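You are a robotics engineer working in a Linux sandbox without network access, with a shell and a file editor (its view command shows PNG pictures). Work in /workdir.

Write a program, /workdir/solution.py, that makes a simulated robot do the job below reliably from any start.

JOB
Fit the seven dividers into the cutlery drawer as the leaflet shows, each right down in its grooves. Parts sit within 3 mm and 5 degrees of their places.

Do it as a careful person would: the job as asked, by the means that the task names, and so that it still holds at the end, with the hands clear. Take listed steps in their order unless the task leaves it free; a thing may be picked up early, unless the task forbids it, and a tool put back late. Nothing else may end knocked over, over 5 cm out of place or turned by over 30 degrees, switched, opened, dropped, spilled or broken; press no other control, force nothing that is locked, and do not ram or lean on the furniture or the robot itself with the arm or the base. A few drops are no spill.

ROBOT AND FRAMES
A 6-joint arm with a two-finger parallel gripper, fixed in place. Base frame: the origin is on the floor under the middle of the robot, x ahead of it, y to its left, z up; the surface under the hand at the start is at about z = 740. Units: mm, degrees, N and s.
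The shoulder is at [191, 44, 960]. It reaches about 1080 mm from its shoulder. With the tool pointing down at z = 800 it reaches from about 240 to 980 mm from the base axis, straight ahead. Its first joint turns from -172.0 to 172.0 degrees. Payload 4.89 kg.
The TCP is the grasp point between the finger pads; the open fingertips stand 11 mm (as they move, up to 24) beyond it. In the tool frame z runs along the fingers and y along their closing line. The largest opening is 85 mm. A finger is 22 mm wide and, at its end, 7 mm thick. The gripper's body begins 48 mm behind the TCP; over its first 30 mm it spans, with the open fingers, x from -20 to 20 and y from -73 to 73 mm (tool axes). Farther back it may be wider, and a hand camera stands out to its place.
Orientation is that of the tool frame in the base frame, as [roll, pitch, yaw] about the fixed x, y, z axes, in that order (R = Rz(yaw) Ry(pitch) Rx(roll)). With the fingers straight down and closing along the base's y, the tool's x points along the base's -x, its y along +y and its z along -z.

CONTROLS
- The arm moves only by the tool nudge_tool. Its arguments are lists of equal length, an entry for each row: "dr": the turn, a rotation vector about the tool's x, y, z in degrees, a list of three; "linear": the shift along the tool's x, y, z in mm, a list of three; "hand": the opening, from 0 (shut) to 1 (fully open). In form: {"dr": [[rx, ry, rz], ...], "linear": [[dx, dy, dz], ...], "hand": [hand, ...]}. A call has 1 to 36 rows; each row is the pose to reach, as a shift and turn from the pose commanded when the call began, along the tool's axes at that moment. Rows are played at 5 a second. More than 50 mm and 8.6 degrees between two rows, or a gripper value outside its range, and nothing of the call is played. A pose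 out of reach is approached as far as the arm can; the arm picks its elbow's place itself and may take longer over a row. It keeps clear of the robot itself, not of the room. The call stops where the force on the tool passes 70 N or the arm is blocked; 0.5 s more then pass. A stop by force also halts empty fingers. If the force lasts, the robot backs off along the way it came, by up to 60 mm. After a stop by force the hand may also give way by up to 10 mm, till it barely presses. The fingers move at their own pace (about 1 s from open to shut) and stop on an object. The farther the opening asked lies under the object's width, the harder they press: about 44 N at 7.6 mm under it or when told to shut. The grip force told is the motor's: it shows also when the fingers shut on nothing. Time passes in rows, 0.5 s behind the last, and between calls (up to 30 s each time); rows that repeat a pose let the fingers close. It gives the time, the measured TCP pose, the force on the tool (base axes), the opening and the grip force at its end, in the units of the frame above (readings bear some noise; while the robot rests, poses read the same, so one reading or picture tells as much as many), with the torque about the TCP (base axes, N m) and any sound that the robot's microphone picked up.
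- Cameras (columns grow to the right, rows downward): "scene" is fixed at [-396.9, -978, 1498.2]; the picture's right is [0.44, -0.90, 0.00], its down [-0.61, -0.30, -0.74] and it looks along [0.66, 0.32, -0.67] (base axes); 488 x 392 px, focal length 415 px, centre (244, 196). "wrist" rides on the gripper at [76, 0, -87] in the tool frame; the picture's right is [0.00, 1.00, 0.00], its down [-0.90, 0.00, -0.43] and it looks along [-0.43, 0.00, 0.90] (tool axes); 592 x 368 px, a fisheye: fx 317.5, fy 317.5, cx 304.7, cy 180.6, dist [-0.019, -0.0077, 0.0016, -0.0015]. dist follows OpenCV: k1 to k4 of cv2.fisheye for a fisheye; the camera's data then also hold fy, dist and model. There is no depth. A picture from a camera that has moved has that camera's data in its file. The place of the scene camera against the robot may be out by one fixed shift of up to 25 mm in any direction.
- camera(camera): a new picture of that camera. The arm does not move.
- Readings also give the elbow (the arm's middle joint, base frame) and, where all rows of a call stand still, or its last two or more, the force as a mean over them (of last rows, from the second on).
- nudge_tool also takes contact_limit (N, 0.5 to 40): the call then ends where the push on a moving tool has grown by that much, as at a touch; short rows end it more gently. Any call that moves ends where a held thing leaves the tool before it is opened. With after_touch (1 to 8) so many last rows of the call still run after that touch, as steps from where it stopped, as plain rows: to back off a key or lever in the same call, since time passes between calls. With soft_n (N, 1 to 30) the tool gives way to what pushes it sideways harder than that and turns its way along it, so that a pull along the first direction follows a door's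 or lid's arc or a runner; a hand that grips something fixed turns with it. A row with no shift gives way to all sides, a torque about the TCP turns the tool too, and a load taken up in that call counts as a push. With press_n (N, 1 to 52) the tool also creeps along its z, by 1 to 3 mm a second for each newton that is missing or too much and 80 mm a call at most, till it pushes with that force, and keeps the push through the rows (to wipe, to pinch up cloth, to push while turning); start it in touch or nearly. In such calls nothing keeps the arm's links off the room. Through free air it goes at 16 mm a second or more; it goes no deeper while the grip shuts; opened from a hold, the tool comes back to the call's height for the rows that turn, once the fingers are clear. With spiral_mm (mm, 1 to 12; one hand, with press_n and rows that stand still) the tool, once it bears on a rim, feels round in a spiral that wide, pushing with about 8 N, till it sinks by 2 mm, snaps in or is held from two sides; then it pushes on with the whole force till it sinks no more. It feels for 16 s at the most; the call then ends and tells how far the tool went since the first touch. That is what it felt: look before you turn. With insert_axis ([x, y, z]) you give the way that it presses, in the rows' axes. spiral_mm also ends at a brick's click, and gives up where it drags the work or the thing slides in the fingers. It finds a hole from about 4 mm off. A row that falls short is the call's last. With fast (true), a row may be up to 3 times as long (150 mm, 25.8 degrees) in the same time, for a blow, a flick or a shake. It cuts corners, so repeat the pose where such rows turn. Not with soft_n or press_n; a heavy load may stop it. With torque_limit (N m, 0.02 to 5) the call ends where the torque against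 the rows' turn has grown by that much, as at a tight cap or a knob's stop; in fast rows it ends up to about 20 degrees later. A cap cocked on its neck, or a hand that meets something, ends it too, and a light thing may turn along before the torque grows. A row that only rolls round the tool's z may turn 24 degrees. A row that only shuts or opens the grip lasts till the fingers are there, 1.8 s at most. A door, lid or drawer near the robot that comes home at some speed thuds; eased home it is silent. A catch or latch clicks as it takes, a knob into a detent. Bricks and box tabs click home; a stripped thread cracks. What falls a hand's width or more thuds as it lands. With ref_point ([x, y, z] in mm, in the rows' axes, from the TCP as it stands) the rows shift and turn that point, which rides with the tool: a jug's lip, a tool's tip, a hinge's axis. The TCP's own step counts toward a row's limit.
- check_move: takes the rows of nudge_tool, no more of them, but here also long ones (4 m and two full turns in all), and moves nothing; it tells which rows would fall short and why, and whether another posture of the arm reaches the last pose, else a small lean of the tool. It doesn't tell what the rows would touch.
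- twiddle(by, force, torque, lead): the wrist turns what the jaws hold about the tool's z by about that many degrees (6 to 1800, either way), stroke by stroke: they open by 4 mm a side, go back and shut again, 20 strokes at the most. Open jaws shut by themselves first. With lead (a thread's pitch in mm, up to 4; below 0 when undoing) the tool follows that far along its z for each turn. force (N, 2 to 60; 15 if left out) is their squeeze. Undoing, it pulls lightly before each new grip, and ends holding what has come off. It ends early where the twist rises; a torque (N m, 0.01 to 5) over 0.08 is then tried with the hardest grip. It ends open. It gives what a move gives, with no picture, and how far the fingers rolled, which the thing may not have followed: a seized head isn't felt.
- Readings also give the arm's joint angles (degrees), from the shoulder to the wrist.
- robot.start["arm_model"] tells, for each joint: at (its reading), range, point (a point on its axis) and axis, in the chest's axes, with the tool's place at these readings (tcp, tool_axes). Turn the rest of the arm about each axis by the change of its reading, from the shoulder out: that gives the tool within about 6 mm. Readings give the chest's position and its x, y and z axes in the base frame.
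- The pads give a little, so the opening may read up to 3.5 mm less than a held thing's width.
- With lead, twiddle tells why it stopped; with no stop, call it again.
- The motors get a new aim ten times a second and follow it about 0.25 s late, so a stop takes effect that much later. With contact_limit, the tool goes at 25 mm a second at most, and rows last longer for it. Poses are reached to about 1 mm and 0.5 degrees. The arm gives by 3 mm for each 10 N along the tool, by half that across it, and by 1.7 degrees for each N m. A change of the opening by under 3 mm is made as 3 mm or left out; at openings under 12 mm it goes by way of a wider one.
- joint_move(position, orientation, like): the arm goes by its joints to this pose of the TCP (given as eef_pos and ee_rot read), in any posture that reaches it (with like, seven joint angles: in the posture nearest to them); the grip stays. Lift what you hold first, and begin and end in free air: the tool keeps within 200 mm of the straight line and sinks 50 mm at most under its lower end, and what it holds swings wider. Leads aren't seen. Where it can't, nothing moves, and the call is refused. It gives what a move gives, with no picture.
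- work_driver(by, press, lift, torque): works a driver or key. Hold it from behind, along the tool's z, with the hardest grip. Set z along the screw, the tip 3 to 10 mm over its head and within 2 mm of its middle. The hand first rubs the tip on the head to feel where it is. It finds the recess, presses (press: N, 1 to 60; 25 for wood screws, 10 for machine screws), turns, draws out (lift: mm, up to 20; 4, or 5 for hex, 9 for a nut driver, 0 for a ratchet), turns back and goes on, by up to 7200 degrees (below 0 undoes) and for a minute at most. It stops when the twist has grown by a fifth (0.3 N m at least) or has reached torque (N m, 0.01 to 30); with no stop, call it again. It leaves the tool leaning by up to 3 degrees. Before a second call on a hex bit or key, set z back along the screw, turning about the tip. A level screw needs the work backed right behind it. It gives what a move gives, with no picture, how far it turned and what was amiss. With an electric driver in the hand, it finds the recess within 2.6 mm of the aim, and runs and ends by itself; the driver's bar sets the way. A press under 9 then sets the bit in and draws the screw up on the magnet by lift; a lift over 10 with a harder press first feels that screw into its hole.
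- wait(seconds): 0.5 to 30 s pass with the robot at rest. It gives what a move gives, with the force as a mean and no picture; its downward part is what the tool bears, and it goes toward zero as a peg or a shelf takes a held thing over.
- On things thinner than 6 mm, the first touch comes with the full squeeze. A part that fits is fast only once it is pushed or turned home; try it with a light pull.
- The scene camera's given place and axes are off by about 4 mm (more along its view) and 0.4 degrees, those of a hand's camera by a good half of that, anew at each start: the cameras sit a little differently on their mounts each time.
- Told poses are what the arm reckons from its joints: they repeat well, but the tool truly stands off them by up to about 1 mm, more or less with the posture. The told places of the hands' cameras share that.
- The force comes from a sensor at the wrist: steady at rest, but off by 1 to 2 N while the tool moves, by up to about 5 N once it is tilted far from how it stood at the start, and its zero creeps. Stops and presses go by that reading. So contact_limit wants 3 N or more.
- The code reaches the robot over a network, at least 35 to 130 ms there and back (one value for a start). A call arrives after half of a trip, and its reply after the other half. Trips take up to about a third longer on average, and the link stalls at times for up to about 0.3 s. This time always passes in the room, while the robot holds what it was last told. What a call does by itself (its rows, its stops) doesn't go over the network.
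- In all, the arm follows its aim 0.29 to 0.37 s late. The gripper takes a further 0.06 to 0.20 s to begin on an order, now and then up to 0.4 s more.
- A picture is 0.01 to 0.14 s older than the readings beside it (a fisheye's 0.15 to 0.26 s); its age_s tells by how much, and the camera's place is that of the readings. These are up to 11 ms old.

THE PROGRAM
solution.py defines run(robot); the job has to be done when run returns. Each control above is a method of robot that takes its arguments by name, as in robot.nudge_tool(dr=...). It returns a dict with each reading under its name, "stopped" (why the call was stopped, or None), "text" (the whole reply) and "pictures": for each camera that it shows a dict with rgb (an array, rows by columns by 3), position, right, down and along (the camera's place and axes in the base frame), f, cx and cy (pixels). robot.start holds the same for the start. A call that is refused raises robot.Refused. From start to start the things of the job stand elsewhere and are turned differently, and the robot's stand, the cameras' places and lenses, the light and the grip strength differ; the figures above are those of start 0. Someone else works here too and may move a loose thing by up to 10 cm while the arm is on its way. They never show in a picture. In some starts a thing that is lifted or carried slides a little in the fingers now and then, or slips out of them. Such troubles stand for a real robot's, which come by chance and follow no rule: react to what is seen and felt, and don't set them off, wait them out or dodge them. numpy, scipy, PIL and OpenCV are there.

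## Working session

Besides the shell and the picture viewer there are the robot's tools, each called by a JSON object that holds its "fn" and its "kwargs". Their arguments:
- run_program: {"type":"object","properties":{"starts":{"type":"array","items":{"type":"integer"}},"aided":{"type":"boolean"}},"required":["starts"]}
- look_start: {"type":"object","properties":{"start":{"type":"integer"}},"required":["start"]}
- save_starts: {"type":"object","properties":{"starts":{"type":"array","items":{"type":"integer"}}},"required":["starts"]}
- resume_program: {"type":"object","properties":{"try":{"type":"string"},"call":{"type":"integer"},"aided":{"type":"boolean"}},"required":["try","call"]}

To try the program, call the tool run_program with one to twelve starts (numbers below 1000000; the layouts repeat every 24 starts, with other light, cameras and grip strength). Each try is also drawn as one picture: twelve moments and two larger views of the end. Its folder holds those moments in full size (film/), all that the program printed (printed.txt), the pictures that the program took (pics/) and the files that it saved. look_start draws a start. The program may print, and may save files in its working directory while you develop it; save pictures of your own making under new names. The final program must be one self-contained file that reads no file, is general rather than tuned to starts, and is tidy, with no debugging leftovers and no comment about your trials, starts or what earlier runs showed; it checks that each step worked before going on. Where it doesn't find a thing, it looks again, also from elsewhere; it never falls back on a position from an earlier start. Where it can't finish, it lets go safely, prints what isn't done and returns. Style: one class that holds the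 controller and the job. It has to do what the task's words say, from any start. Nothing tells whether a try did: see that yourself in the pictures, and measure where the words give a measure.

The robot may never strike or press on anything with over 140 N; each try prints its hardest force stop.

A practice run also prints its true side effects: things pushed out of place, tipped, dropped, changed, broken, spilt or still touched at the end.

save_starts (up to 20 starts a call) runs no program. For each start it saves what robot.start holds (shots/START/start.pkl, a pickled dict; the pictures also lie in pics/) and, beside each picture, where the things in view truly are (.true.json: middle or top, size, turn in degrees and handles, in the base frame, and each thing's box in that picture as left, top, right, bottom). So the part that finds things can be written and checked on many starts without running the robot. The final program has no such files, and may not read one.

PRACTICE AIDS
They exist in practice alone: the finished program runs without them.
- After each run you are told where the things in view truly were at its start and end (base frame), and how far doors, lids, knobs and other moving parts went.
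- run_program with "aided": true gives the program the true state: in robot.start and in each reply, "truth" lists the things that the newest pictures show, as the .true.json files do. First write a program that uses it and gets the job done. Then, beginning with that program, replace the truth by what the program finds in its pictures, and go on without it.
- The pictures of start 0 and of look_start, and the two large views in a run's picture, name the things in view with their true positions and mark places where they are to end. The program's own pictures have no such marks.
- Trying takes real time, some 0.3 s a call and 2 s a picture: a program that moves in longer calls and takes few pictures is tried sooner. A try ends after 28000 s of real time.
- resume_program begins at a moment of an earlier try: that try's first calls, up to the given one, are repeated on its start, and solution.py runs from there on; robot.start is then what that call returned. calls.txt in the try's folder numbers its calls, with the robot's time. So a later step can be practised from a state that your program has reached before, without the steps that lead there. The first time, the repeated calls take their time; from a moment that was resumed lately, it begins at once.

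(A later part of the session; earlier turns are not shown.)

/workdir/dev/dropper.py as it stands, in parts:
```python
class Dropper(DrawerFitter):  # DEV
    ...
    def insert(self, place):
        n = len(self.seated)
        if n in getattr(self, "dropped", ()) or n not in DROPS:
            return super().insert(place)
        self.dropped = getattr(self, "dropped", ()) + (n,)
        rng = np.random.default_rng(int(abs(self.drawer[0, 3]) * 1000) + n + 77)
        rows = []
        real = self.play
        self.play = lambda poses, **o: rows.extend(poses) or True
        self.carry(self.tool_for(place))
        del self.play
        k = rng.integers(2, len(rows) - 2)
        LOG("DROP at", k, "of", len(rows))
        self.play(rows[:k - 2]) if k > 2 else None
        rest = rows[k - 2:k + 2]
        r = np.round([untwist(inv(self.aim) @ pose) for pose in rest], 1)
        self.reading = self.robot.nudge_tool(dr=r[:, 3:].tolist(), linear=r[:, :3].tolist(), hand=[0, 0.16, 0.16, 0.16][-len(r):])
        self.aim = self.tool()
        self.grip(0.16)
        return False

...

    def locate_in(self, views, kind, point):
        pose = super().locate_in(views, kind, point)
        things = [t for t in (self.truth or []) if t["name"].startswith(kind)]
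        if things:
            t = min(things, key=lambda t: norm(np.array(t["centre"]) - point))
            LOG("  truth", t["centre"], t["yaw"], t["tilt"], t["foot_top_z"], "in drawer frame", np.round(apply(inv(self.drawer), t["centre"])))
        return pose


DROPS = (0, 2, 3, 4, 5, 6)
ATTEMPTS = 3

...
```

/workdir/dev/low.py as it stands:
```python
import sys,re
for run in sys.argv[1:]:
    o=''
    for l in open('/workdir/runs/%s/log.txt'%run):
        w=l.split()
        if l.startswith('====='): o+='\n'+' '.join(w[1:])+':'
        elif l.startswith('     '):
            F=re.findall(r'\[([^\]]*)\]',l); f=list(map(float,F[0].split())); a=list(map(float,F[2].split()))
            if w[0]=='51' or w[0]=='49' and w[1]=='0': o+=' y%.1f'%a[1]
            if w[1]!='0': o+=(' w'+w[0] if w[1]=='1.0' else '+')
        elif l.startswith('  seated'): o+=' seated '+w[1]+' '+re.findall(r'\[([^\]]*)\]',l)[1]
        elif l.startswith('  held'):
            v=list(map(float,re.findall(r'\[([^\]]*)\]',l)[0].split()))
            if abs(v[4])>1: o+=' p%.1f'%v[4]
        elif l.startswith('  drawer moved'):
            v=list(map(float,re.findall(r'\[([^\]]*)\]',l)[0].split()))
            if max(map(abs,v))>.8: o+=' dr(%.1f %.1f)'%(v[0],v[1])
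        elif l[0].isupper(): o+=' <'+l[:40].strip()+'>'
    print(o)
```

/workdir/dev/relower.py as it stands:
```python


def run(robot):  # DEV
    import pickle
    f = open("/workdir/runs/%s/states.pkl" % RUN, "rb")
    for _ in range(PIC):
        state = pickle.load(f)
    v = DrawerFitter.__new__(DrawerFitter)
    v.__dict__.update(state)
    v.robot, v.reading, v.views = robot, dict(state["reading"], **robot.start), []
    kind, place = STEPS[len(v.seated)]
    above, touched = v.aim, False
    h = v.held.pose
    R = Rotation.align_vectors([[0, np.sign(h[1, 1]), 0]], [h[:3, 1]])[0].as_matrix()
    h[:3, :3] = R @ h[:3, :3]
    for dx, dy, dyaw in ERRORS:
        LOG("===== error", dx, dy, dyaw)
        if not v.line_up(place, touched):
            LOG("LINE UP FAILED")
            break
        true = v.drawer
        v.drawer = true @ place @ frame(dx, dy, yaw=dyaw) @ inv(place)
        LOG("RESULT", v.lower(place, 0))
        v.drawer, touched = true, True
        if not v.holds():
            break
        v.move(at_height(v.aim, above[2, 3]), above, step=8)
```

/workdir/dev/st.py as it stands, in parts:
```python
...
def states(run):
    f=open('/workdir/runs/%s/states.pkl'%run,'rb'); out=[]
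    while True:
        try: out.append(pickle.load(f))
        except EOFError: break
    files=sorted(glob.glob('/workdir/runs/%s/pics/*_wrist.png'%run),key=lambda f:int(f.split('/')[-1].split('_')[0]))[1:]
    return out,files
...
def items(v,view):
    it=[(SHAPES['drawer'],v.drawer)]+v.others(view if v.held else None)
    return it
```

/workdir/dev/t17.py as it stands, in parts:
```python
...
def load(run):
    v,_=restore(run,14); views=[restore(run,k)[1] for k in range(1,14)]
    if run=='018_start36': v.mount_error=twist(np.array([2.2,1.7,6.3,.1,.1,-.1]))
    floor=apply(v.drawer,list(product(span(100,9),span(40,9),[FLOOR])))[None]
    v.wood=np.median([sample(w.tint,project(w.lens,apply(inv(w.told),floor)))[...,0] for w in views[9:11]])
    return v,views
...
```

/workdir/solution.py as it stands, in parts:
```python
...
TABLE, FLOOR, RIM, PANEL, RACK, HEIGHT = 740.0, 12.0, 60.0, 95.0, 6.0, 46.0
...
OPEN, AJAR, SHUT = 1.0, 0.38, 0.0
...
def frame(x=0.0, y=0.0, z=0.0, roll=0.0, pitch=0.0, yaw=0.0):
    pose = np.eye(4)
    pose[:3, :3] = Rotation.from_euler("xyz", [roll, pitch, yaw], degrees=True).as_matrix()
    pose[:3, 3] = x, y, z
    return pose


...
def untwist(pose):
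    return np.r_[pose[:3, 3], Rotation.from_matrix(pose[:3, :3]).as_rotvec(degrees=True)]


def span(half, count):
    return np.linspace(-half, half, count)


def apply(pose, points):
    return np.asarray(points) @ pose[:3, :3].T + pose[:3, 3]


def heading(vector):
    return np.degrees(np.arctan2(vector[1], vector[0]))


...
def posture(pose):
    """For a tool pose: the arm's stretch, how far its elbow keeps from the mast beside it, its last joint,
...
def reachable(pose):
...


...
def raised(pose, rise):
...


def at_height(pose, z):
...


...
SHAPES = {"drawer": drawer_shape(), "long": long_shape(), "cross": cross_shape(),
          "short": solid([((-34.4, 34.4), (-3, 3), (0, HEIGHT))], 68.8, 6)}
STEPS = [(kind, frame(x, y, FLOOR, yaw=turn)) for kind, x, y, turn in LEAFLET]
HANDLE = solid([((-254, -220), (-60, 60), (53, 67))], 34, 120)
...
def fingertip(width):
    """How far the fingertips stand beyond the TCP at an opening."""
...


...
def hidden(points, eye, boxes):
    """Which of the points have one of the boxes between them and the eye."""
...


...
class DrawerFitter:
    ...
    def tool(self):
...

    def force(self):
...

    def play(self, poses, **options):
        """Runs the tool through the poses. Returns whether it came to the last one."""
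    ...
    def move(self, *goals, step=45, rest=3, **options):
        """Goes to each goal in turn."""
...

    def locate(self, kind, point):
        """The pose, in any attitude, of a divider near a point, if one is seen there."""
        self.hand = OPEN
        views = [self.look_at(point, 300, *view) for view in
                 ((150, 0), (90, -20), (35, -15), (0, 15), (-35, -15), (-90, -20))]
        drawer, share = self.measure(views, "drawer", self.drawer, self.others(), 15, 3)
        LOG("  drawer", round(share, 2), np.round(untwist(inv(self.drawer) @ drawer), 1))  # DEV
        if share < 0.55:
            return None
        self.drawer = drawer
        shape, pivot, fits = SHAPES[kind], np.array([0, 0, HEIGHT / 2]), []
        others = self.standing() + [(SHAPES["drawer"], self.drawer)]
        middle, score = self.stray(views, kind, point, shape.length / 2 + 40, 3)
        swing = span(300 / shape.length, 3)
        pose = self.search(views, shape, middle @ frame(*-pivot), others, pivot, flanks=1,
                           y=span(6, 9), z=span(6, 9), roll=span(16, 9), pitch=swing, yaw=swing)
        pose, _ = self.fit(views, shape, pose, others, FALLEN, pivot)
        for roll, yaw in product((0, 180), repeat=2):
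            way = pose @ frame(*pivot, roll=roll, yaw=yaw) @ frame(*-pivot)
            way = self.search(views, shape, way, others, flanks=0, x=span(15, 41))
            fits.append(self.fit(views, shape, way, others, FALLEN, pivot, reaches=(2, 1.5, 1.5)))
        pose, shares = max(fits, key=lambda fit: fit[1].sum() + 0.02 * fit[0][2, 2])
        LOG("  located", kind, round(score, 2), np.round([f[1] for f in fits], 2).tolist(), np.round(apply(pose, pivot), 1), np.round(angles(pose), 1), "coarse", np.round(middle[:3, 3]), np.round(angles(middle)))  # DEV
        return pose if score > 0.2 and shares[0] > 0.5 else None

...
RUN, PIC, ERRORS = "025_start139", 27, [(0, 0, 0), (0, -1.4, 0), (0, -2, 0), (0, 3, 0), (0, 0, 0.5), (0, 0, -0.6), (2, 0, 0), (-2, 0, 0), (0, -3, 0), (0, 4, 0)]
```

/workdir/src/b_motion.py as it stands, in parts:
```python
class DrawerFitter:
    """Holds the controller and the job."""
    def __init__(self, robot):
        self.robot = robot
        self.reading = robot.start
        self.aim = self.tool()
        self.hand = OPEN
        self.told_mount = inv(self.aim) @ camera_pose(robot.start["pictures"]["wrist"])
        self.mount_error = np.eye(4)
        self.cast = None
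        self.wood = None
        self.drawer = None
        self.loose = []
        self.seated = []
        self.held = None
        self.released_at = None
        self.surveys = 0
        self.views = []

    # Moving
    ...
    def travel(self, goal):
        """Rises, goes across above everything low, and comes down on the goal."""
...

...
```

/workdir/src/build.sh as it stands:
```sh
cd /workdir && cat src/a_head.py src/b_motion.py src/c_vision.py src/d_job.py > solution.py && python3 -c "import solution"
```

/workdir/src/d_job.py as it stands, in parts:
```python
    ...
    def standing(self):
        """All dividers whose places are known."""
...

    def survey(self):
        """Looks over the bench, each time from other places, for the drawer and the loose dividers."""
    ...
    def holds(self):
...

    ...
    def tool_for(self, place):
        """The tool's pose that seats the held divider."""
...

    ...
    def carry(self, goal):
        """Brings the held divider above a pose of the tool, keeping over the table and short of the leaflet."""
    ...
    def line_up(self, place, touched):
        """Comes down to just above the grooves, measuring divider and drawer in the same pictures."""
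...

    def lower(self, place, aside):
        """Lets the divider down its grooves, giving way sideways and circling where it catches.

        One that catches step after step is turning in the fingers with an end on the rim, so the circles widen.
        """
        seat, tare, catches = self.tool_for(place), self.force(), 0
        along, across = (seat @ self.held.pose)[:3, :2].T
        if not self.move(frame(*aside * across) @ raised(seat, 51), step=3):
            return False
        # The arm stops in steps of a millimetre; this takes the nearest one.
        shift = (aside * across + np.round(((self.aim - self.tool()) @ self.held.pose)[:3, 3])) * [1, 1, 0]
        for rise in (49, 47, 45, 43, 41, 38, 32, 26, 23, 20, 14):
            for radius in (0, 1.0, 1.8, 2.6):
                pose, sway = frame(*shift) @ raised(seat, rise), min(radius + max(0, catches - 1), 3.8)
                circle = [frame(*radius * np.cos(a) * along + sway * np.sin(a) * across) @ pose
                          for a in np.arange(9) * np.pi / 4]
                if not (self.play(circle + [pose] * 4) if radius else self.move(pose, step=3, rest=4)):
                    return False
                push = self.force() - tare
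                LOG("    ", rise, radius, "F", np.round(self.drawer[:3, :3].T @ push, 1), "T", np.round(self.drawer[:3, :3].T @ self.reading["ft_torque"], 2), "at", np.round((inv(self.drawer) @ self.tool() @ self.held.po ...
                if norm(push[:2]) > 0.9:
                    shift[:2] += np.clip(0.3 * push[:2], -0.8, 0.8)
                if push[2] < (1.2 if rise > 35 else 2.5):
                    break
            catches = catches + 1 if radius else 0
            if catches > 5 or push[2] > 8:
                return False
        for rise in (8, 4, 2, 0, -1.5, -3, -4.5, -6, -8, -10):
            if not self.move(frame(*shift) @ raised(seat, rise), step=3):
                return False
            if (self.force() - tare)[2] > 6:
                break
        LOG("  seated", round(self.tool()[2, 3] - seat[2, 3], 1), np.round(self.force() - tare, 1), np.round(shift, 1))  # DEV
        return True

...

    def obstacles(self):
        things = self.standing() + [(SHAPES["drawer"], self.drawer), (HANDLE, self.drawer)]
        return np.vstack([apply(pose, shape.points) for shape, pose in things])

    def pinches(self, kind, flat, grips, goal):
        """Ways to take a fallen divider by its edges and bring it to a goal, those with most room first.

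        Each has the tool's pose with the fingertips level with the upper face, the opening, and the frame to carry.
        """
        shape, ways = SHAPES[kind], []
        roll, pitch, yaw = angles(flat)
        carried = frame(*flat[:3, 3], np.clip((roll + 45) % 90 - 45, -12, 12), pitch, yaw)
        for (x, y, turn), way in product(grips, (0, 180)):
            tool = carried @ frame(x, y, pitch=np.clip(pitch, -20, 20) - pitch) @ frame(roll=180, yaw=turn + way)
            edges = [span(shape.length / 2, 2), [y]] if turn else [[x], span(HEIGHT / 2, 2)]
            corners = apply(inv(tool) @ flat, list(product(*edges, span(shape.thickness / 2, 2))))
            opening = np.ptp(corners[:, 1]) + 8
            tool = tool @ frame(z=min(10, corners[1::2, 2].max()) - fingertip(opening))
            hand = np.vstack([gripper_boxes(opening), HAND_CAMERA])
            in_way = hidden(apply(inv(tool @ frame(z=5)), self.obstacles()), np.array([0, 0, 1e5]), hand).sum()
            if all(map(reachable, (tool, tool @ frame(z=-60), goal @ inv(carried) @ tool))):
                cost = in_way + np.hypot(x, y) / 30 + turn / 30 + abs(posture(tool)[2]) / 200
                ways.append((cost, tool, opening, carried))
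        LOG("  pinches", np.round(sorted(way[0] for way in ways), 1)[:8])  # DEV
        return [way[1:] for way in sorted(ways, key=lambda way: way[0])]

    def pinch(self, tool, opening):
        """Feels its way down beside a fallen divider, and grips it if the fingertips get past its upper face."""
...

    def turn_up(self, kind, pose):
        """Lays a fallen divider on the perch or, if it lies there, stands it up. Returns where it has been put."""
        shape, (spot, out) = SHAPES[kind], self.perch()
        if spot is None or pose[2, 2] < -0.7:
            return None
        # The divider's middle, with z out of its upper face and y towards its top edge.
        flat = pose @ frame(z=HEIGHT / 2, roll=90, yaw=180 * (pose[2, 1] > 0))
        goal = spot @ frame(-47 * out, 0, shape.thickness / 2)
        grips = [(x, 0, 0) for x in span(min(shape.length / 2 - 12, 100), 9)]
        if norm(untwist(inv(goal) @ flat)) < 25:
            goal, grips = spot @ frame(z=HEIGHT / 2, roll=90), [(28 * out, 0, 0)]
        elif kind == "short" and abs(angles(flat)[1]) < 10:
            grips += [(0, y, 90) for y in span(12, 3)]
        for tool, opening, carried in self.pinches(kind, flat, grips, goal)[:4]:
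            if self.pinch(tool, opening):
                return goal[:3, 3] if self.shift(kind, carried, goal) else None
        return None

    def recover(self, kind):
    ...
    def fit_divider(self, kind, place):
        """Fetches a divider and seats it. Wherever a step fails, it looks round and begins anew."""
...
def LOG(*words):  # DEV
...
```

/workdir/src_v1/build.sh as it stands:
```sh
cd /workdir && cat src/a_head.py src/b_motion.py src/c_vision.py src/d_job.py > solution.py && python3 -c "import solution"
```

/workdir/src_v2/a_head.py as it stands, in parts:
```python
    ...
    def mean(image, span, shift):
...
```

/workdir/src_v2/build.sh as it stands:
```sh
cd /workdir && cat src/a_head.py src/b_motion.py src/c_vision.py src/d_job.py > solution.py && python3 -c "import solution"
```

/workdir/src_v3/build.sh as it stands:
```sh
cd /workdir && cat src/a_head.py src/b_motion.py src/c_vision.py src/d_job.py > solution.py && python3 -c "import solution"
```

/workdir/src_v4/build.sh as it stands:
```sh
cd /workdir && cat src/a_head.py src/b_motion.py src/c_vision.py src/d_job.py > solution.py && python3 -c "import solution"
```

```bash
cd /workdir && python3 - <<'E'
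import glob,re,numpy as np
def vec(l,k): return np.array([float(x) for x in re.findall(r'\[([^\]]*)\]',l)[k].split()])
R={}
for f in sorted(glob.glob('runs/02[0145]_start*/log.txt')):
    for l in open(f):
        w=l.split()
        if l.startswith('===== '): kind=w[1]
        if l.startswith('     ') and w[:2]==['14','0']: last=(vec(l,0),vec(l,2))
        if l.startswith('  seated'):
            i=0 if kind=='long' else 1
            R.setdefault(kind,[]).append((last[1][i],last[0][i],last[1][1-i],last[0][1-i]))
for k,v in R.items():
    v=np.array(v); print(k,len(v),'along at,F / across at,F: sd',v.std(0).round(2),'max',abs(v).max(0),'p95',np.percentile(abs(v),95,axis=0).round(1))
E
```

```text
long 74 along at,F / across at,F: sd [0.77 0.38 0.72 0.38] max [1.9 2.1 1.8 1.5] p95 [1.5 0.5 1.3 0.7]
cross 36 along at,F / across at,F: sd [0.49 0.65 0.51 0.27] max [1.6 3.3 1.4 0.6] p95 [1.  0.9 1.  0.5]
short 135 along at,F / across at,F: sd [0.6  0.37 0.51 0.41] max [3.6 2.3 1.6 2.4] p95 [1.1 0.7 1.  0.6]
```

```bash
cd /workdir && python3 - <<'E'
p='src/d_job.py'; s=open(p).read()
a=s.index('    def lower(self, place, aside):'); b=s.index('        for rise in (8, 4, 2, 0, -1.5')
s=s[:a]+'''    def lower(self, place, aside):
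        """Lets the divider down its grooves, giving way to side forces and swaying across them where it catches.

        One that catches step after step is turning in the fingers with an end on the rim, so the sway widens.
        """
        seat, tare, catches = self.tool_for(place), self.force(), 0
        across = (seat @ self.held.pose)[:3, 1]
        if not self.move(frame(*aside * across) @ raised(seat, 51), step=3):
            return False
        # The arm stops in steps of a millimetre; this takes the nearest one.
        shift = (aside * across + np.round(((self.aim - self.tool()) @ self.held.pose)[:3, 3])) * [1, 1, 0]
        for rise in (49, 47, 45, 43, 41, 38, 32, 26, 23, 20, 14):
            for sway in (0, 1.2, 2.2, 3.2):
                pose, width = frame(*shift) @ raised(seat, rise), min(sway + max(0, catches - 1), 4)
                swaying = [frame(*side * width * across) @ pose for side in (1, 1, 0, -1, -1, 0, 0, 0, 0)]
                if not (self.play(swaying) if sway else self.move(pose, step=3, rest=4)):
                    return False
                push = self.force() - tare
                LOG("    ", rise, sway, "F", np.round(self.drawer[:3, :3].T @ push, 1), "T", np.round(self.drawer[:3, :3].T @ self.reading["ft_torque"], 2), "at", np.round((inv(self.drawer) @ self.tool() @ self.held.pose)[:3, 3] - place[:3, 3], 1))  # DEV
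                if norm(push[:2]) > 0.9:
                    shift[:2] += np.clip(0.3 * push[:2], -0.8, 0.8)
                if push[2] < (1.2 if rise > 35 else 2.5):
                    break
            catches = catches + 1 if sway else 0
            if catches > 5 or push[2] > 8:
                return False
'''+s[b:]
open(p,'w').write(s)
E
sed -i "s/w\[1\]=='1.0'/w[1] in ('1.0','1.2')/" dev/low.py dev/sum.py
sh src/build.sh; cat dev/relower.py >> solution.py; echo 'RUN, PIC, ERRORS = "025_start140", 17, [(0, 0, 0), (0, -2, 0), (0, 2, 0), (0, -3, 0), (0, 3, 0), (0, 0, 0.6), (0, 0, -0.6), (2, 0, 0), (-2, 0, 0), (0, 1.5, 0.5), (0, -1.5, 0.5), (1, 2.5, 0), (-1, -2.5, 0)]' >> solution.py
```

```text
(no output)
```

{"fn": "resume_program", "kwargs": {"try": "025_start140", "call": 40}}

```text
start 140: the program ran to its end; ended at 691 s after 295 calls; force stops 0; side effects: cd long0 is still touched; picture: runs/029_start140/film.png
truly, at the start (base frame, mm): cutlery drawer middle [346.0, -594.0, 787.0], turned -136.0 degrees; long divider middle [135.0, -807.0, 769.0], turned -42.0 degrees; long divider middle [103.0, -843.0, 769.0], turned -42.0 degrees; cross divider middle [-11.0, -875.0, 769.0], turned -158.0 degrees; short divider middle [513.0, -272.0, 769.0], turned -124.0 degrees; short divider middle [605.0, -333.0, 769.0], turned -124.0 degrees; short divider middle [483.0, -317.0, 769.0], turned -124.0 degrees; short divider middle [575.0, -378.0, 769.0], turned -124.0 degrees; divider rack middle [544.0, -325.0, 749.0], turned -124.0 degrees; leaflet middle [591.0, -847.0, 873.0], turned -142.0 degrees
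truly, at the end (base frame, mm): cutlery drawer middle [344.0, -590.0, 787.0], turned -137.0 degrees; long divider middle [352.0, -640.0, 913.0], turned -136.0 degrees; long divider middle [103.0, -842.0, 769.0], turned -42.0 degrees; cross divider middle [-11.0, -875.0, 769.0], turned -158.0 degrees; short divider middle [513.0, -272.0, 769.0], turned -124.0 degrees; short divider middle [605.0, -333.0, 769.0], turned -124.0 degrees; short divider middle [483.0, -317.0, 769.0], turned -124.0 degrees; short divider middle [575.0, -378.0, 769.0], turned -124.0 degrees; leaflet middle [591.0, -847.0, 873.0], turned -142.0 degrees; divider rack middle [119.0, -824.0, 749.0], turned -132.0 degrees; divider rack middle [544.0, -325.0, 749.0], turned -124.0 degrees
```

```bash
cd /workdir && python3 dev/low.py 029_start140
```

```text
error 0 0 0: y-0.2 w45 w43 seated 0.5 -1.  -0.4  0.  <RESULT True>
error 0 -2 0: y0.3 w43+ w41+ seated 0.4  0.3 -2.1  0.  <RESULT True>
error 0 2 0: y-0.7 w45+ w43+ seated 0.2 -3.   0.1  0.  <RESULT True>
error 0 -3 0: y0.1 w45++ w43+ w41+ w38 w32 w26 <RESULT False>
error 0 3 0: p5.8 y0.2 w43+ w41++ w38 w23 w20++ w14++ <RESULT False>
error 0 0 0.6: p6.7 y0.2 w45+ w43 w41+ w38 w23+ w20++ w14++ <RESULT False>
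error 0 0 -0.6: p7.2 y0.1 w45+ w43+ w41+ seated 0.7 -2.1 -1.   0.  <RESULT True>
error 2 0 0: y-0.2 w45 seated 0.7 -0.4  0.5  0.  <RESULT True>
error -2 0 0: y-0.1 w47+ w45+ w43+ w41 w38 w32 <RESULT False>
error 0 1.5 0.5: p4.4 y-0.2 w45++ w43++ w41++ w38 w32 w26 <RESULT False>
error 0 -1.5 0.5: p5.5 dr(-0.1 -1.6) y-0.1 w47 w45+ w43 w41 w38 w26 w23++ w20++ w14++ <RESULT False>
error 1 2.5 0: p6.7 <LINE UP FAILED>
```

```bash
cd /workdir && grep -v "^  off\|^  pic\|measure\|held\|drawer" runs/029_start140/log.txt | cut -c1-110 | awk '/error 0 -3 0/{f=1} /error 0 3 0/{f=0} /error -2 0 0/{f=1} /error 0 1.5/{f=0} /error 0 0 0.6/{f=1} /error 0 0 -0.6/{f=0} f' | grep -v "^ *\(49\|20\|14\) "
```

```text
===== error 0 -3 0
     47 0 F [-0.5 -0.1  1.1] T [-0.01 -0.08 -0.01] at [ 0.   0.1 47.5]
     45 0 F [-1.2  0.4  4.4] T [ 0.02 -0.23 -0.08] at [ 0.1  0.5 47. ]
     45 1.2 F [-0.1  0.3  3.8] T [ 0.04 -0.2  -0.07] at [-0.4  0.2 47. ]
     45 2.2 F [-0.1 -0.6  1.6] T [-0.02  0.25  0.1 ] at [-0.7 -0.1 45.6]
     45 3.2 F [ 0.1 -0.5  0.8] T [0.02 0.18 0.08] at [-0.7 -0.5 45.1]
     43 0 F [-0.4 -0.7  1.6] T [0.   0.29 0.09] at [-0.7  0.1 43.8]
     43 1.2 F [ 2.3 -0.   1.2] T [ 0.02  0.15 -0.04] at [-0.6  0.  43.8]
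     43 2.2 F [-1.2 -0.9  1. ] T [ 0.    0.12 -0.06] at [-0.5  0.2 43.3]
     41 0 F [-0.3 -0.7  4.2] T [-0.06  0.23 -0.04] at [-0.4  0.1 42.9]
     41 1.2 F [ 0.6 -0.2  1.6] T [ 0.01  0.32 -0.01] at [-0.6 -0.5 41.8]
     41 2.2 F [ 0.3 -0.8  1. ] T [0.05 0.2  0.04] at [-0.4 -0.1 41.7]
     38 0 F [ 0.  -1.5  6.5] T [0.02 0.28 0.02] at [-0.1  0.  41. ]
     38 1.2 F [-0.2  0.1  0.5] T [ 0.    0.21 -0.02] at [-0.3 -0.8 38.4]
     32 0 F [0.1 0.5 3.1] T [-0.02  0.43 -0.06] at [-0.9 -0.7 33.4]
     32 1.2 F [0.1 0.4 0.7] T [0.06 0.12 0.2 ] at [-0.4 -0.4 32.1]
     26 0 F [1.2 0.3 2.9] T [-0.    0.46  0.23] at [-0.7 -0.5 27.5]
     26 1.2 F [-0.   0.8  0.5] T [0.06 0.14 0.24] at [ 0.4 -0.3 26. ]
RESULT False
===== error 0 0 0.6
     47 0 F [-0.6 -0.   0.7] T [ 0.16 -0.09  0.03] at [-0.  0. 47.]
     45 0 F [-1.3 -0.5  4. ] T [ 0.13 -0.01  0.  ] at [-0.2  0.2 46.6]
     45 1.2 F [-0.3  0.4  4.2] T [0.23 0.03 0.05] at [-0.4 -0.2 46.7]
     45 2.2 F [ 0.7 -0.6  0.9] T [0.15 0.21 0.11] at [-0.5 -0.3 44.9]
     43 0 F [ 1.  -0.4  2.3] T [0.21 0.48 0.01] at [-0.5 -0.5 43.8]
     43 1.2 F [ 0.8 -1.9  1.1] T [ 0.15  0.31 -0.06] at [-0.2 -0.8 43.2]
     41 0 F [ 1.2 -0.5  2.4] T [ 0.15  0.48 -0.06] at [-0.2 -0.7 42. ]
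     41 1.2 F [0.  1.3 1.6] T [ 0.19  0.29 -0.07] at [ 0.2 -1.6 41.6]
     41 2.2 F [ 0.2 -0.   0.5] T [ 0.16  0.16 -0.01] at [ 0.6 -0.9 41.3]
     38 0 F [1.9 0.2 2.4] T [ 0.18  0.46 -0.06] at [ 0.5 -0.8 38.6]
     38 1.2 F [-0.3  0.4  0.9] T [ 0.16  0.25 -0.04] at [ 1.3 -1.  38.5]
     32 0 F [1.4 0.7 2.4] T [ 0.17  0.45 -0.1 ] at [ 1.2 -1.  32.4]
     26 0 F [1.4 0.5 2.3] T [ 0.2   0.49 -0.08] at [ 1.4 -0.9 27. ]
     23 0 F [ 0.1 -0.4  4.3] T [ 0.17  0.49 -0.09] at [ 1.2 -0.5 24.4]
     23 1.2 F [ 0.4 -0.1  4.3] T [ 0.21  0.41 -0.09] at [ 1.3 -0.7 24.4]
     23 2.2 F [-1.8 -1.   2. ] T [ 0.19  0.29 -0.12] at [ 1.3 -1.  23.9]
RESULT False
===== error -2 0 0
     47 0 F [ 0.2 -0.1  1.8] T [0.22 0.37 0.07] at [-0.1  0.  47. ]
     47 1.2 F [-0.5 -0.3  1.5] T [0.22 0.32 0.08] at [-0.3 -0.3 46.8]
     47 2.2 F [-0.4 -0.3  0.2] T [0.32 0.1  0.1 ] at [-0.1 -0.2 47.2]
     45 0 F [ 0.3 -0.1  1.9] T [0.24 0.44 0.09] at [-0.6 -0.2 45.6]
     45 1.2 F [ 0.7 -0.5  2.2] T [0.22 0.49 0.13] at [-0.8  0.1 45.8]
     45 2.2 F [ 0.  -0.8  1.2] T [0.29 0.29 0.18] at [-0.1  0.2 45.6]
     43 0 F [ 0.9 -0.6  2.6] T [0.26 0.55 0.1 ] at [-0.1  0.3 43.8]
     43 1.2 F [-0.3 -0.5  1.3] T [0.23 0.3  0.13] at [ 0.1 -0.1 43.7]
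     43 2.2 F [ 0.1 -0.8  0.8] T [0.35 0.24 0.16] at [-0.2 -0.1 43. ]
     41 0 F [ 0.6 -0.7  2.1] T [0.27 0.49 0.12] at [-0.6  0.1 41.6]
     41 1.2 F [-0.  -0.4  1.1] T [0.25 0.23 0.14] at [ 0.1 -0.3 41.1]
     38 0 F [ 0.9 -0.6  2.5] T [0.25 0.48 0.09] at [-0.1 -0.4 38.4]
     38 1.2 F [-0.2 -0.5  1. ] T [0.27 0.23 0.14] at [ 0.7 -0.9 37.7]
     32 0 F [ 1.2 -0.1  2.6] T [0.23 0.49 0.07] at [ 0.2 -0.9 32.2]
     32 1.2 F [ 0.  -0.6  0.4] T [0.32 0.22 0.13] at [ 0.9 -0.4 31.9]
RESULT False
```

```bash
cd /workdir && python3 - <<'E'
p='src/d_job.py'; s=open(p).read()
s=s.replace('''        across = (seat @ self.held.pose)[:3, 1]
''','''        along, across = (seat @ self.held.pose)[:3, :2].T
''')
s=s.replace('''                swaying = [frame(*side * width * across) @ pose for side in (1, 1, 0, -1, -1, 0, 0, 0, 0)]
                if not (self.play(swaying) if sway''','''                loop = [frame(*width * np.sin(a) * across + OVAL * sway * np.cos(a) * along) @ pose
                        for a in np.arange(9) * np.pi / 4]
                if not (self.play(loop + [pose] * 4) if sway''')
open(p,'w').write(s)
p='dev/relower.py'; s=open(p).read()
a=s.index('    for dx, dy, dyaw in ERRORS:')
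s=s[:a]+'''    global OVAL
    for (dx, dy, dyaw), OVAL in product(ERRORS, OVALS):
        LOG("===== error", dx, dy, dyaw, "oval", OVAL)
        for aside in (0, 1.5, -1.5):
            if not v.line_up(place, touched):
                LOG("LINE UP FAILED")
                return
            true = v.drawer
            v.drawer = true @ place @ frame(dx, dy, yaw=dyaw) @ inv(place)
            ok = v.lower(place, aside)
            LOG("OK" if ok else "NO")
            v.drawer, touched = true, True
            if not v.holds():
                return
            v.move(at_height(v.aim, above[2, 3]), above, step=8)
            if ok:
                break
'''
open(p,'w').write(s)
E
sh src/build.sh; cat dev/relower.py >> solution.py; echo 'OVALS = (0, 0.4, 0.8)
RUN, PIC, ERRORS = "025_start140", 17, [(1, 1.5, 0.2), (-1, -1.5, 0.2), (-1, 1.5, -0.2), (1, -1.5, -0.2), (-1.6, 0.5, 0), (1.6, -0.5, 0), (0, 2.5, 0), (0, -2.5, 0), (0, 0, 0.5), (0, 0, -0.5)]' >> solution.py
```

```text
(no output)
```

{"fn": "resume_program", "kwargs": {"try": "025_start140", "call": 40}}

```text
start 140: the program ran to its end; ended at 1074 s after 448 calls; force stops 0; side effects: cd long0 is still touched; picture: runs/030_start140/film.png
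truly, at the start (base frame, mm): cutlery drawer middle [346.0, -594.0, 787.0], turned -136.0 degrees; long divider middle [135.0, -807.0, 769.0], turned -42.0 degrees; long divider middle [103.0, -843.0, 769.0], turned -42.0 degrees; cross divider middle [-11.0, -875.0, 769.0], turned -158.0 degrees; short divider middle [513.0, -272.0, 769.0], turned -124.0 degrees; short divider middle [605.0, -333.0, 769.0], turned -124.0 degrees; short divider middle [483.0, -317.0, 769.0], turned -124.0 degrees; short divider middle [575.0, -378.0, 769.0], turned -124.0 degrees; divider rack middle [544.0, -325.0, 749.0], turned -124.0 degrees; leaflet middle [591.0, -847.0, 873.0], turned -142.0 degrees
truly, at the end (base frame, mm): cutlery drawer middle [346.0, -592.0, 787.0], turned -136.0 degrees; long divider middle [351.0, -640.0, 914.0], turned -136.0 degrees; long divider middle [103.0, -842.0, 769.0], turned -42.0 degrees; cross divider middle [-11.0, -875.0, 769.0], turned -158.0 degrees; short divider middle [513.0, -272.0, 769.0], turned -124.0 degrees; short divider middle [605.0, -333.0, 769.0], turned -124.0 degrees; short divider middle [483.0, -317.0, 769.0], turned -124.0 degrees; short divider middle [575.0, -378.0, 769.0], turned -124.0 degrees; leaflet middle [591.0, -847.0, 873.0], turned -142.0 degrees; divider rack middle [119.0, -824.0, 749.0], turned -132.0 degrees; divider rack middle [544.0, -325.0, 749.0], turned -124.0 degrees
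```

```bash
cd /workdir && python3 dev/low.py 030_start140 | sed 's/seated[^<]*//g; s/ y-*[0-9.]*//g'
```

```text
error 1 1.5 0.2 oval 0: w45++ w43++ w41 <OK>
error 1 1.5 0.2 oval 0.4: w47 w45 <OK>
error 1 1.5 0.2 oval 0.8: w47 w45 <OK>
error -1 -1.5 0.2 oval 0: dr(1.0 -0.1) w45+ w43++ w41 <OK>
error -1 -1.5 0.2 oval 0.4: w45++ w41 w38+ w32 w20++ w14++ <NO> p7.1 w45+ w43+ w41+ w38+ w26+ w23 w20++ w14++ <NO> p7.5 w45 w43+ w41 w38 w32 w26 <NO>
error -1 -1.5 0.2 oval 0.8: p6.3 w45 w43 <OK>
error -1 1.5 -0.2 oval 0: w47+ w45+ w43+ w41 w38 <OK>
error -1 1.5 -0.2 oval 0.4: dr(-0.2 -0.9) w47 w45++ w43+ w41 w38 w32 <NO> p3.2 w47+ w45+ w43 w41 w38+ w32 <NO> p4.7 w47 w45+ w43 w41 <OK>
error -1 1.5 -0.2 oval 0.8: w45+ w43+ w41 <OK>
error 1 -1.5 -0.2 oval 0: w45+ <OK>
error 1 -1.5 -0.2 oval 0.4: w45 <OK>
error 1 -1.5 -0.2 oval 0.8: w45 <OK>
error -1.6 0.5 0 oval 0: w45++ w43+ w41+ w38 w26+ w20++ <NO> p9.6 <LINE UP FAILED>
```

```bash
cd /workdir
python3 - <<'E'
p='src/d_job.py'; s=open(p).read()
a=s.index('    def lower(self, place, aside):'); b=s.index('        for rise in (8, 4, 2, 0, -1.5')
s=s[:a]+'''    def lower(self, place, aside):
        """Lets the divider down its grooves, giving way sideways and circling where it catches.

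        One that catches step after step has an end on the rim and is turning in the fingers, so that is given up.
        """
        seat, tare, catches = self.tool_for(place), self.force(), 0
        shift = aside * (seat @ self.held.pose)[:3, 1]
        if not self.move(frame(*shift) @ raised(seat, 51), step=3):
            return False
        # The arm stops in steps of a millimetre; this takes the nearest one.
        shift[:2] += np.round(((self.aim - self.tool()) @ self.held.pose)[:2, 3])
        for rise in (49, 47, 45, 43, 41, 38, 32, 26, 23, 20, 14):
            for radius in (0, 1.0, 1.8, 2.6):
                pose = frame(*shift) @ raised(seat, rise)
                circle = [frame(radius * np.cos(a), radius * np.sin(a)) @ pose for a in np.arange(9) * np.pi / 4]
                if not (self.play(circle + [pose] * 4) if radius else self.move(pose, step=3, rest=4)):
                    return False
                push = self.force() - tare
                LOG("    ", rise, radius, "F", np.round(self.drawer[:3, :3].T @ push, 1), "T", np.round(self.drawer[:3, :3].T @ self.reading["ft_torque"], 2), "at", np.round((inv(self.drawer) @ self.tool() @ self.held.pose)[:3, 3] - place[:3, 3], 1))  # DEV
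                if norm(push[:2]) > 0.9:
                    shift[:2] += np.clip(0.3 * push[:2], -0.8, 0.8)
                if push[2] < (1.2 if rise > 35 else 2.5):
                    break
            catches = catches + 1 if radius else 0
            if catches > 5 or push[2] > 8:
                return False
'''+s[b:]

s=s.replace('''    def obstacles(self):
        things = self.standing() + [(SHAPES["drawer"], self.drawer), (HANDLE, self.drawer)]
        return np.vstack([apply(pose, shape.points) for shape, pose in things])
''','''    def obstacles(self):
        return self.standing() + [(SHAPES["drawer"], self.drawer), (HANDLE, self.drawer)]
''')
s=s.replace('''        Each has the tool's pose with the fingertips level with the upper face, the opening, and the frame to carry.
        """
        shape, ways = SHAPES[kind], []
''','''        Each has a cost, the tool's pose with the fingertips at the upper face, the opening, and the frame to carry.
        """
        shape, ways = SHAPES[kind], []
        around = np.vstack([apply(pose, other.points) for other, pose in self.obstacles()])
''')
s=s.replace("apply(inv(tool @ frame(z=5)), self.obstacles())","apply(inv(tool @ frame(z=5)), around)")
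s=s.replace("        return [way[1:] for way in sorted(ways, key=lambda way: way[0])]","        return sorted(ways, key=lambda way: way[0])")
s=s.replace('''    def turn_up(self, kind, pose):
''','''    def slide(self, kind, flat, grips, goal):
        """Sets the shut fingertips on a divider that leaves them no room and draws it to where there is more."""
        shape, ways = SHAPES[kind], []
        face = apply(flat, list(product(span(shape.length / 2 - 2, 9), span(HEIGHT / 2 - 2, 2), [shape.thickness / 2])))
        tool = min((frame(*face.mean(0) + [0, 0, fingertip(0)], 180, 0, heading(flat[:, 1]) + way) for way in (0, 180)),
                   key=lambda tool: (not reachable(tool), abs(posture(tool)[2])))
        for step in ((70, 0), (-70, 0), (0, 30), (0, -30)):
            way = frame(*flat[:2, :2] @ step)
            before, after = (abs((inv(self.drawer) @ pose)[1, 3]) for pose in (flat, way @ flat))
            blocked = any(hidden(apply(inv(pose), face), apply(inv(pose) @ way, face), other.boxes).any()
                          for other, pose in self.obstacles())
            if reachable(tool) and reachable(way @ tool) and after < max(before + 10, 125) and not blocked:
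                ways += [(pinch[0], way) for pinch in self.pinches(kind, way @ flat, grips, goal)[:1]]
        self.hand = SHUT
        if not (ways and self.travel(raised(tool, 70))):
            return None
        # Something unseen may block the best way, so each try takes another.
        _, way = sorted(ways, key=lambda way: way[0])[self.slides % len(ways)]
        self.slides += 1
        LOG("  slide", np.round(self.drawer[:3, :3].T @ way[:3, 3]), np.round([w[0] for w in ways], 1))  # DEV
        self.move(raised(tool, -4), step=2.5, contact_limit=3)
        LOG("  slide from", np.round(untwist(inv(tool) @ self.tool()), 1), self.force())  # DEV
        self.move(way @ raised(self.aim, -1), step=4, contact_limit=6)
        LOG("  slide to", np.round(untwist(inv(tool) @ self.tool()), 1), self.force())  # DEV
        point = apply(self.aim, [0, 0, fingertip(0)])
        self.move(raised(self.aim, 60), step=12)
        return point

    def turn_up(self, kind, pose):
''')
s=s.replace('''        for tool, opening, carried in self.pinches(kind, flat, grips, goal)[:4]:
            if self.pinch(tool, opening):
                return goal[:3, 3] if self.shift(kind, carried, goal) else None
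        return None
''','''        for _, tool, opening, carried in self.pinches(kind, flat, grips, goal)[:3]:
            if self.pinch(tool, opening):
                return goal[:3, 3] if self.shift(kind, carried, goal) else None
        return self.slide(kind, flat, grips, goal)
''')
open(p,'w').write(s)
p='src/b_motion.py'; s=open(p).read()
s=s.replace("        self.surveys = 0\n","        self.surveys = 0\n        self.slides = 0\n")
open(p,'w').write(s)
E
cat > dev/cont.py <<'E'


def run(robot):  # DEV
    """goes on with the job from the state at picture PIC of RUN, beginning with a survey"""
    import pickle, json
    f = open("/workdir/runs/%s/states.pkl" % RUN, "rb")
    for _ in range(PIC):
        state = pickle.load(f)
    v = DrawerFitter.__new__(DrawerFitter)
    v.slides = 0
    v.__dict__.update(state)
    v.robot, v.reading, v.views = robot, dict(state["reading"], **robot.start), []
    robot.start.setdefault("pictures", {})["scene"] = json.load(open("/workdir/runs/%s/pics/000_scene.json" % RUN))
    v.seated = STEPS[:len(v.seated)]
    v.survey()
    kind, place = STEPS[len(v.seated)]
    LOG("RESULT", v.fit_divider(kind, place))


ATTEMPTS = 2
E
sh src/build.sh; cat dev/cont.py >> solution.py; echo 'RUN, PIC = "025_start139", 83' >> solution.py; grep camera runs/025_start139/calls.txt | sed -n 83p
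```

```text
345 738.2 s camera
```

{"fn": "resume_program", "kwargs": {"try": "025_start139", "call": 344}}

```text
start 139: the program ran to its end; ended at 874 s after 66 calls; force stops 0; side effects: none; picture: runs/031_start139/film.png
truly, at the start (base frame, mm): cutlery drawer middle [620.0, -347.0, 787.0], turned -92.0 degrees; long divider middle [574.0, -630.0, 769.0], turned 4.0 degrees; long divider middle [577.0, -677.0, 769.0], turned 4.0 degrees; cross divider middle [564.0, -761.0, 769.0], turned -84.0 degrees; short divider middle [548.0, 56.0, 769.0], turned -79.0 degrees; short divider middle [656.0, 77.0, 769.0], turned -79.0 degrees; short divider middle [559.0, 3.0, 769.0], turned -79.0 degrees; short divider middle [667.0, 24.0, 769.0], turned -79.0 degrees; divider rack middle [607.0, 40.0, 749.0], turned -79.0 degrees
truly, at the end (base frame, mm): cutlery drawer middle [620.0, -348.0, 787.0], turned -92.0 degrees; long divider middle [655.0, -375.0, 775.0], turned -92.0 degrees; long divider middle [582.0, -373.0, 775.0], turned -92.0 degrees; cross divider middle [616.0, -443.0, 775.0], turned -92.0 degrees; short divider middle [548.0, 56.0, 769.0], turned -79.0 degrees; short divider middle [656.0, 77.0, 769.0], turned -79.0 degrees; short divider middle [559.0, 3.0, 769.0], turned -79.0 degrees; short divider middle [667.0, 24.0, 769.0], turned -79.0 degrees; divider rack middle [576.0, -654.0, 749.0], turned -86.0 degrees; leaflet middle [956.0, -300.0, 873.0], turned -104.0 degrees; divider rack middle [564.0, -761.0, 749.0], turned -84.0 degrees; divider rack middle [607.0, 40.0, 749.0], turned -79.0 degrees
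```

```bash
cd /workdir && cat > dev/rec3.sh <<'E'
grep -v "^  off\|^  pic \|^  measure\|^  candidate\|^     \|^  drawer\|^calibrated\|^STOP stopped in row [0-9]*: the force\|^  held\|^  pinches\|^  pick" /workdir/runs/$1/log.txt | sed 's/ coarse.*//; s/\[\[.*\]\]//' | cut -c1-${2:-110}
E
sh dev/rec3.sh 031_start139
```

```text
  seated 0.1 [ 1.8 -0.1  7.3] [-0.4  0.1 -0. ]
  check [0.88 0.73] [-0.2  0.3  1.  -0.2  0.6 -0.1]
RESULT True
```

```bash
cd /workdir && grep "candidate cross\|  pick" runs/031_start139/log.txt | cut -c1-140; grep "candidate cross" runs/025_start139/log.txt | head -3; cat runs/031_start139/printed.txt | head -5
```

```text
  candidate cross 0.71 [ 560. -762.] 6
  pick cross [-0.6 -0.   0.   0.  -0.   0.3] grip -70.0 [ 881.  -61.  789.  180.   -0. -174.]
  candidate cross 0.71 [ 563. -761.] 6
  candidate cross 0.74 [ 563. -761.] 6
  candidate cross 0.67 [ 603. -640.] 3
```

```bash
cd /workdir
python3 - <<'E'
p='dev/dropper.py'; s=open(p).read()
s=s.replace("k = rng.integers(2, len(rows) - 2)","k = rng.integers(3, max(4, min(12, len(rows) - 3)))").replace("+ n + 77)","+ n + 5)")
s=s.replace("def locate_in(self, views, kind, point):\n        pose = super().locate_in(views, kind, point)","def locate(self, kind, point):\n        pose = super().locate(kind, point)")
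s=s.replace("DROPS = (0, 2, 3, 4, 5, 6)","DROPS = (1, 2, 3, 4, 5, 6)").replace("ATTEMPTS = 3","ATTEMPTS = 4")
open(p,'w').write(s)
E
sh src/build.sh; cat dev/dropper.py >> solution.py; python3 -c "import solution"
cat > dev/rec4.py <<'E'
import sys,glob,re
for f in sorted(glob.glob('/workdir/runs/%s_start*/log.txt'%sys.argv[1])):
    o=f.split('/')[-2][4:]+':'
    for l in open(f):
        w=l.split(); V=re.findall(r'\[([^\]]*)\]',l)
        if l.startswith('====='): o+='\n  '+w[1]
        elif l.startswith('DROP'): o+=' drop%s/%s'%(w[2],w[4])
        elif l.startswith('RECOVER'): o+=' R(%s)'%','.join(x.rstrip('.') for x in V[-1].split())
        elif l.startswith('  located'): a=re.findall(r'\[([^\[\]]*)\]',l.split('coarse')[0])[-1].split(); o+=' @%.0f/%.0f'%(float(a[0]),float(a[1]))
        elif l.startswith('  pinch depth'): o+=' d%.0f'%float(w[2])
        elif l.startswith('  pinched'): o+='G%.0f'%float(w[1])
        elif l.startswith('  set down'): o+=' set' if w[2]=='True' else ' setfail'
        elif l.startswith('  slide to'): o+='>(%s)'%','.join(V[0].split()[:3])
        elif l.startswith('  slide ['): o+=' slide(%s)'%','.join(x.rstrip('.') for x in V[0].split()[:2])
        elif l.startswith('  seated'): o+=' IN'
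        elif l.startswith('TAKE'): o+=' takefail'
        elif l.startswith('INSERT'): o+=' insfail'
        elif l.startswith('PRESS'): o+=' press'
        elif 'left the tool' in l: o+=' left'
        elif l.startswith('STOP None'): o+=' reach'
    print(o)
E
```

```text
(no output)
```

{"fn": "run_program", "kwargs": {"starts": [19,23,5,12], "aided": true}}

```text
start 19: the program ran to its end; ended at 1416 s after 638 calls; force stops 0; side effects: none; picture: runs/032_start19/film.png
truly, at the start (base frame, mm): cutlery drawer middle [620.0, -347.0, 787.0], turned -92.0 degrees; long divider middle [574.0, -630.0, 769.0], turned 4.0 degrees; long divider middle [577.0, -677.0, 769.0], turned 4.0 degrees; cross divider middle [564.0, -761.0, 769.0], turned -84.0 degrees; short divider middle [548.0, 56.0, 769.0], turned -79.0 degrees; short divider middle [656.0, 77.0, 769.0], turned -79.0 degrees; short divider middle [559.0, 3.0, 769.0], turned -79.0 degrees; short divider middle [667.0, 24.0, 769.0], turned -79.0 degrees; divider rack middle [607.0, 40.0, 749.0], turned -79.0 degrees
truly, at the end (base frame, mm): cutlery drawer middle [620.0, -347.0, 787.0], turned -92.0 degrees; long divider middle [656.0, -375.0, 775.0], turned -92.0 degrees; long divider middle [583.0, -372.0, 775.0], turned -92.0 degrees; cross divider middle [617.0, -443.0, 775.0], turned -92.0 degrees; short divider middle [690.0, -225.0, 780.0], turned -91.0 degrees; short divider middle [656.0, 77.0, 769.0], turned -79.0 degrees; short divider middle [697.0, -246.0, 775.0], turned -91.0 degrees; short divider middle [667.0, 24.0, 769.0], turned -79.0 degrees; leaflet middle [956.0, -300.0, 873.0], turned -104.0 degrees; divider rack middle [607.0, 40.0,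 749.0], turned -79.0 degrees
Not done: divider 4, a short one, is not seen right down in its grooves.
Not done: divider 5, a short one, is not seen right down in its grooves.
Not done: divider 6, a short one, is not seen right down in its grooves.
Not done: divider 7, a short one, is not seen right down in its grooves.

start 23: the program ran to its end; ended at 1269 s after 578 calls; force stops 0; side effects: none; picture: runs/032_start23/film.png
truly, at the start (base frame, mm): cutlery drawer middle [278.0, -510.0, 787.0], turned -132.0 degrees; long divider middle [109.0, -753.0, 769.0], turned -53.0 degrees; long divider middle [71.0, -782.0, 769.0], turned -53.0 degrees; cross divider middle [-98.0, -816.0, 769.0], turned -118.0 degrees; short divider middle [551.0, -227.0, 769.0], turned -163.0 degrees; short divider middle [584.0, -332.0, 769.0], turned -163.0 degrees; short divider middle [499.0, -243.0, 769.0], turned -163.0 degrees; short divider middle [532.0, -348.0, 769.0], turned -163.0 degrees; divider rack middle [541.0, -287.0, 749.0], turned -163.0 degrees
truly, at the end (base frame, mm): cutlery drawer middle [278.0, -510.0, 787.0], turned -132.0 degrees; long divider middle [288.0, -554.0, 775.0], turned -132.0 degrees; long divider middle [234.0, -505.0, 775.0], turned -132.0 degrees; cross divider middle [214.0, -582.0, 775.0], turned 48.0 degrees; short divider middle [551.0, -227.0, 769.0], turned -163.0 degrees; short divider middle [584.0, -332.0, 769.0], turned -163.0 degrees; short divider middle [315.0, -294.0, 858.0], turned 48.0 degrees; short divider middle [532.0, -348.0, 769.0], turned -163.0 degrees
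Not done: divider 4, a short one, is not seen right down in its grooves.
Not done: divider 5, a short one, is not seen right down in its grooves.
Not done: divider 6, a short one, is not seen right down in its grooves.
Not done: divider 7, a short one, is not seen right down in its grooves.

start 5: the program ran to its end; ended at 1968 s after 836 calls; force stops 0; side effects: none; picture: runs/032_start5/film.png
truly, at the start (base frame, mm): cutlery drawer middle [403.0, -572.0, 787.0], turned -130.0 degrees; long divider middle [222.0, -803.0, 769.0], turned -47.0 degrees; long divider middle [187.0, -835.0, 769.0], turned -47.0 degrees; cross divider middle [102.0, -889.0, 769.0], turned -137.0 degrees; short divider middle [702.0, -334.0, 769.0], turned -146.0 degrees; short divider middle [763.0, -426.0, 769.0], turned -146.0 degrees; short divider middle [657.0, -364.0, 769.0], turned -146.0 degrees; short divider middle [718.0, -456.0, 769.0], turned -146.0 degrees
truly, at the end (base frame, mm): cutlery drawer middle [403.0, -572.0, 787.0], turned -130.0 degrees; long divider middle [413.0, -616.0, 775.0], turned -130.0 degrees; long divider middle [358.0, -569.0, 775.0], turned -130.0 degrees; cross divider middle [341.0, -647.0, 775.0], turned -130.0 degrees; short divider middle [701.0, -335.0, 769.0], turned -146.0 degrees; short divider middle [762.0, -426.0, 769.0], turned -146.0 degrees; short divider middle [467.0, -386.0, 858.0], turned 50.0 degrees; short divider middle [718.0, -456.0, 769.0], turned -146.0 degrees
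Not done: divider 4, a short one, is not seen right down in its grooves.
Not done: divider 5, a short one, is not seen right down in its grooves.
Not done: divider 6, a short one, is not seen right down in its grooves.
Not done: divider 7, a short one, is not seen right down in its grooves.

start 12: the program ran to its end; ended at 986 s after 440 calls; force stops 0; side effects: none; picture: runs/032_start12/film.png
truly, at the start (base frame, mm): cutlery drawer middle [385.0, -528.0, 787.0], turned -135.0 degrees; long divider middle [170.0, -754.0, 769.0], turned -49.0 degrees; long divider middle [133.0, -785.0, 769.0], turned -49.0 degrees; cross divider middle [-22.0, -793.0, 769.0], turned -140.0 degrees; short divider middle [570.0, -234.0, 769.0], turned -111.0 degrees; short divider middle [672.0, -273.0, 769.0], turned -111.0 degrees; short divider middle [550.0, -284.0, 769.0], turned -111.0 degrees; short divider middle [653.0, -324.0, 769.0], turned -111.0 degrees; divider rack middle [611.0, -279.0, 749.0], turned -111.0 degrees
truly, at the end (base frame, mm): cutlery drawer middle [386.0, -528.0, 787.0], turned -135.0 degrees; long divider middle [392.0, -573.0, 775.0], turned -135.0 degrees; long divider middle [341.0, -520.0, 775.0], turned -135.0 degrees; cross divider middle [321.0, -600.0, 806.0], turned -135.0 degrees; short divider middle [570.0, -234.0, 769.0], turned -111.0 degrees; short divider middle [672.0, -273.0, 769.0], turned -111.0 degrees; short divider middle [550.0, -284.0, 769.0], turned -111.0 degrees; short divider middle [653.0, -324.0, 769.0], turned -111.0 degrees; leaflet middle [692.0, -744.0, 873.0], turned -136.0 degrees
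Not done: divider 3, a cross one, is not seen right down in its grooves.
Not done: divider 4, a short one, is not seen right down in its grooves.
Not done: divider 5, a short one, is not seen right down in its grooves.
Not done: divider 6, a short one, is not seen right down in its grooves.
Not done: divider 7, a short one, is not seen right down in its grooves.
```

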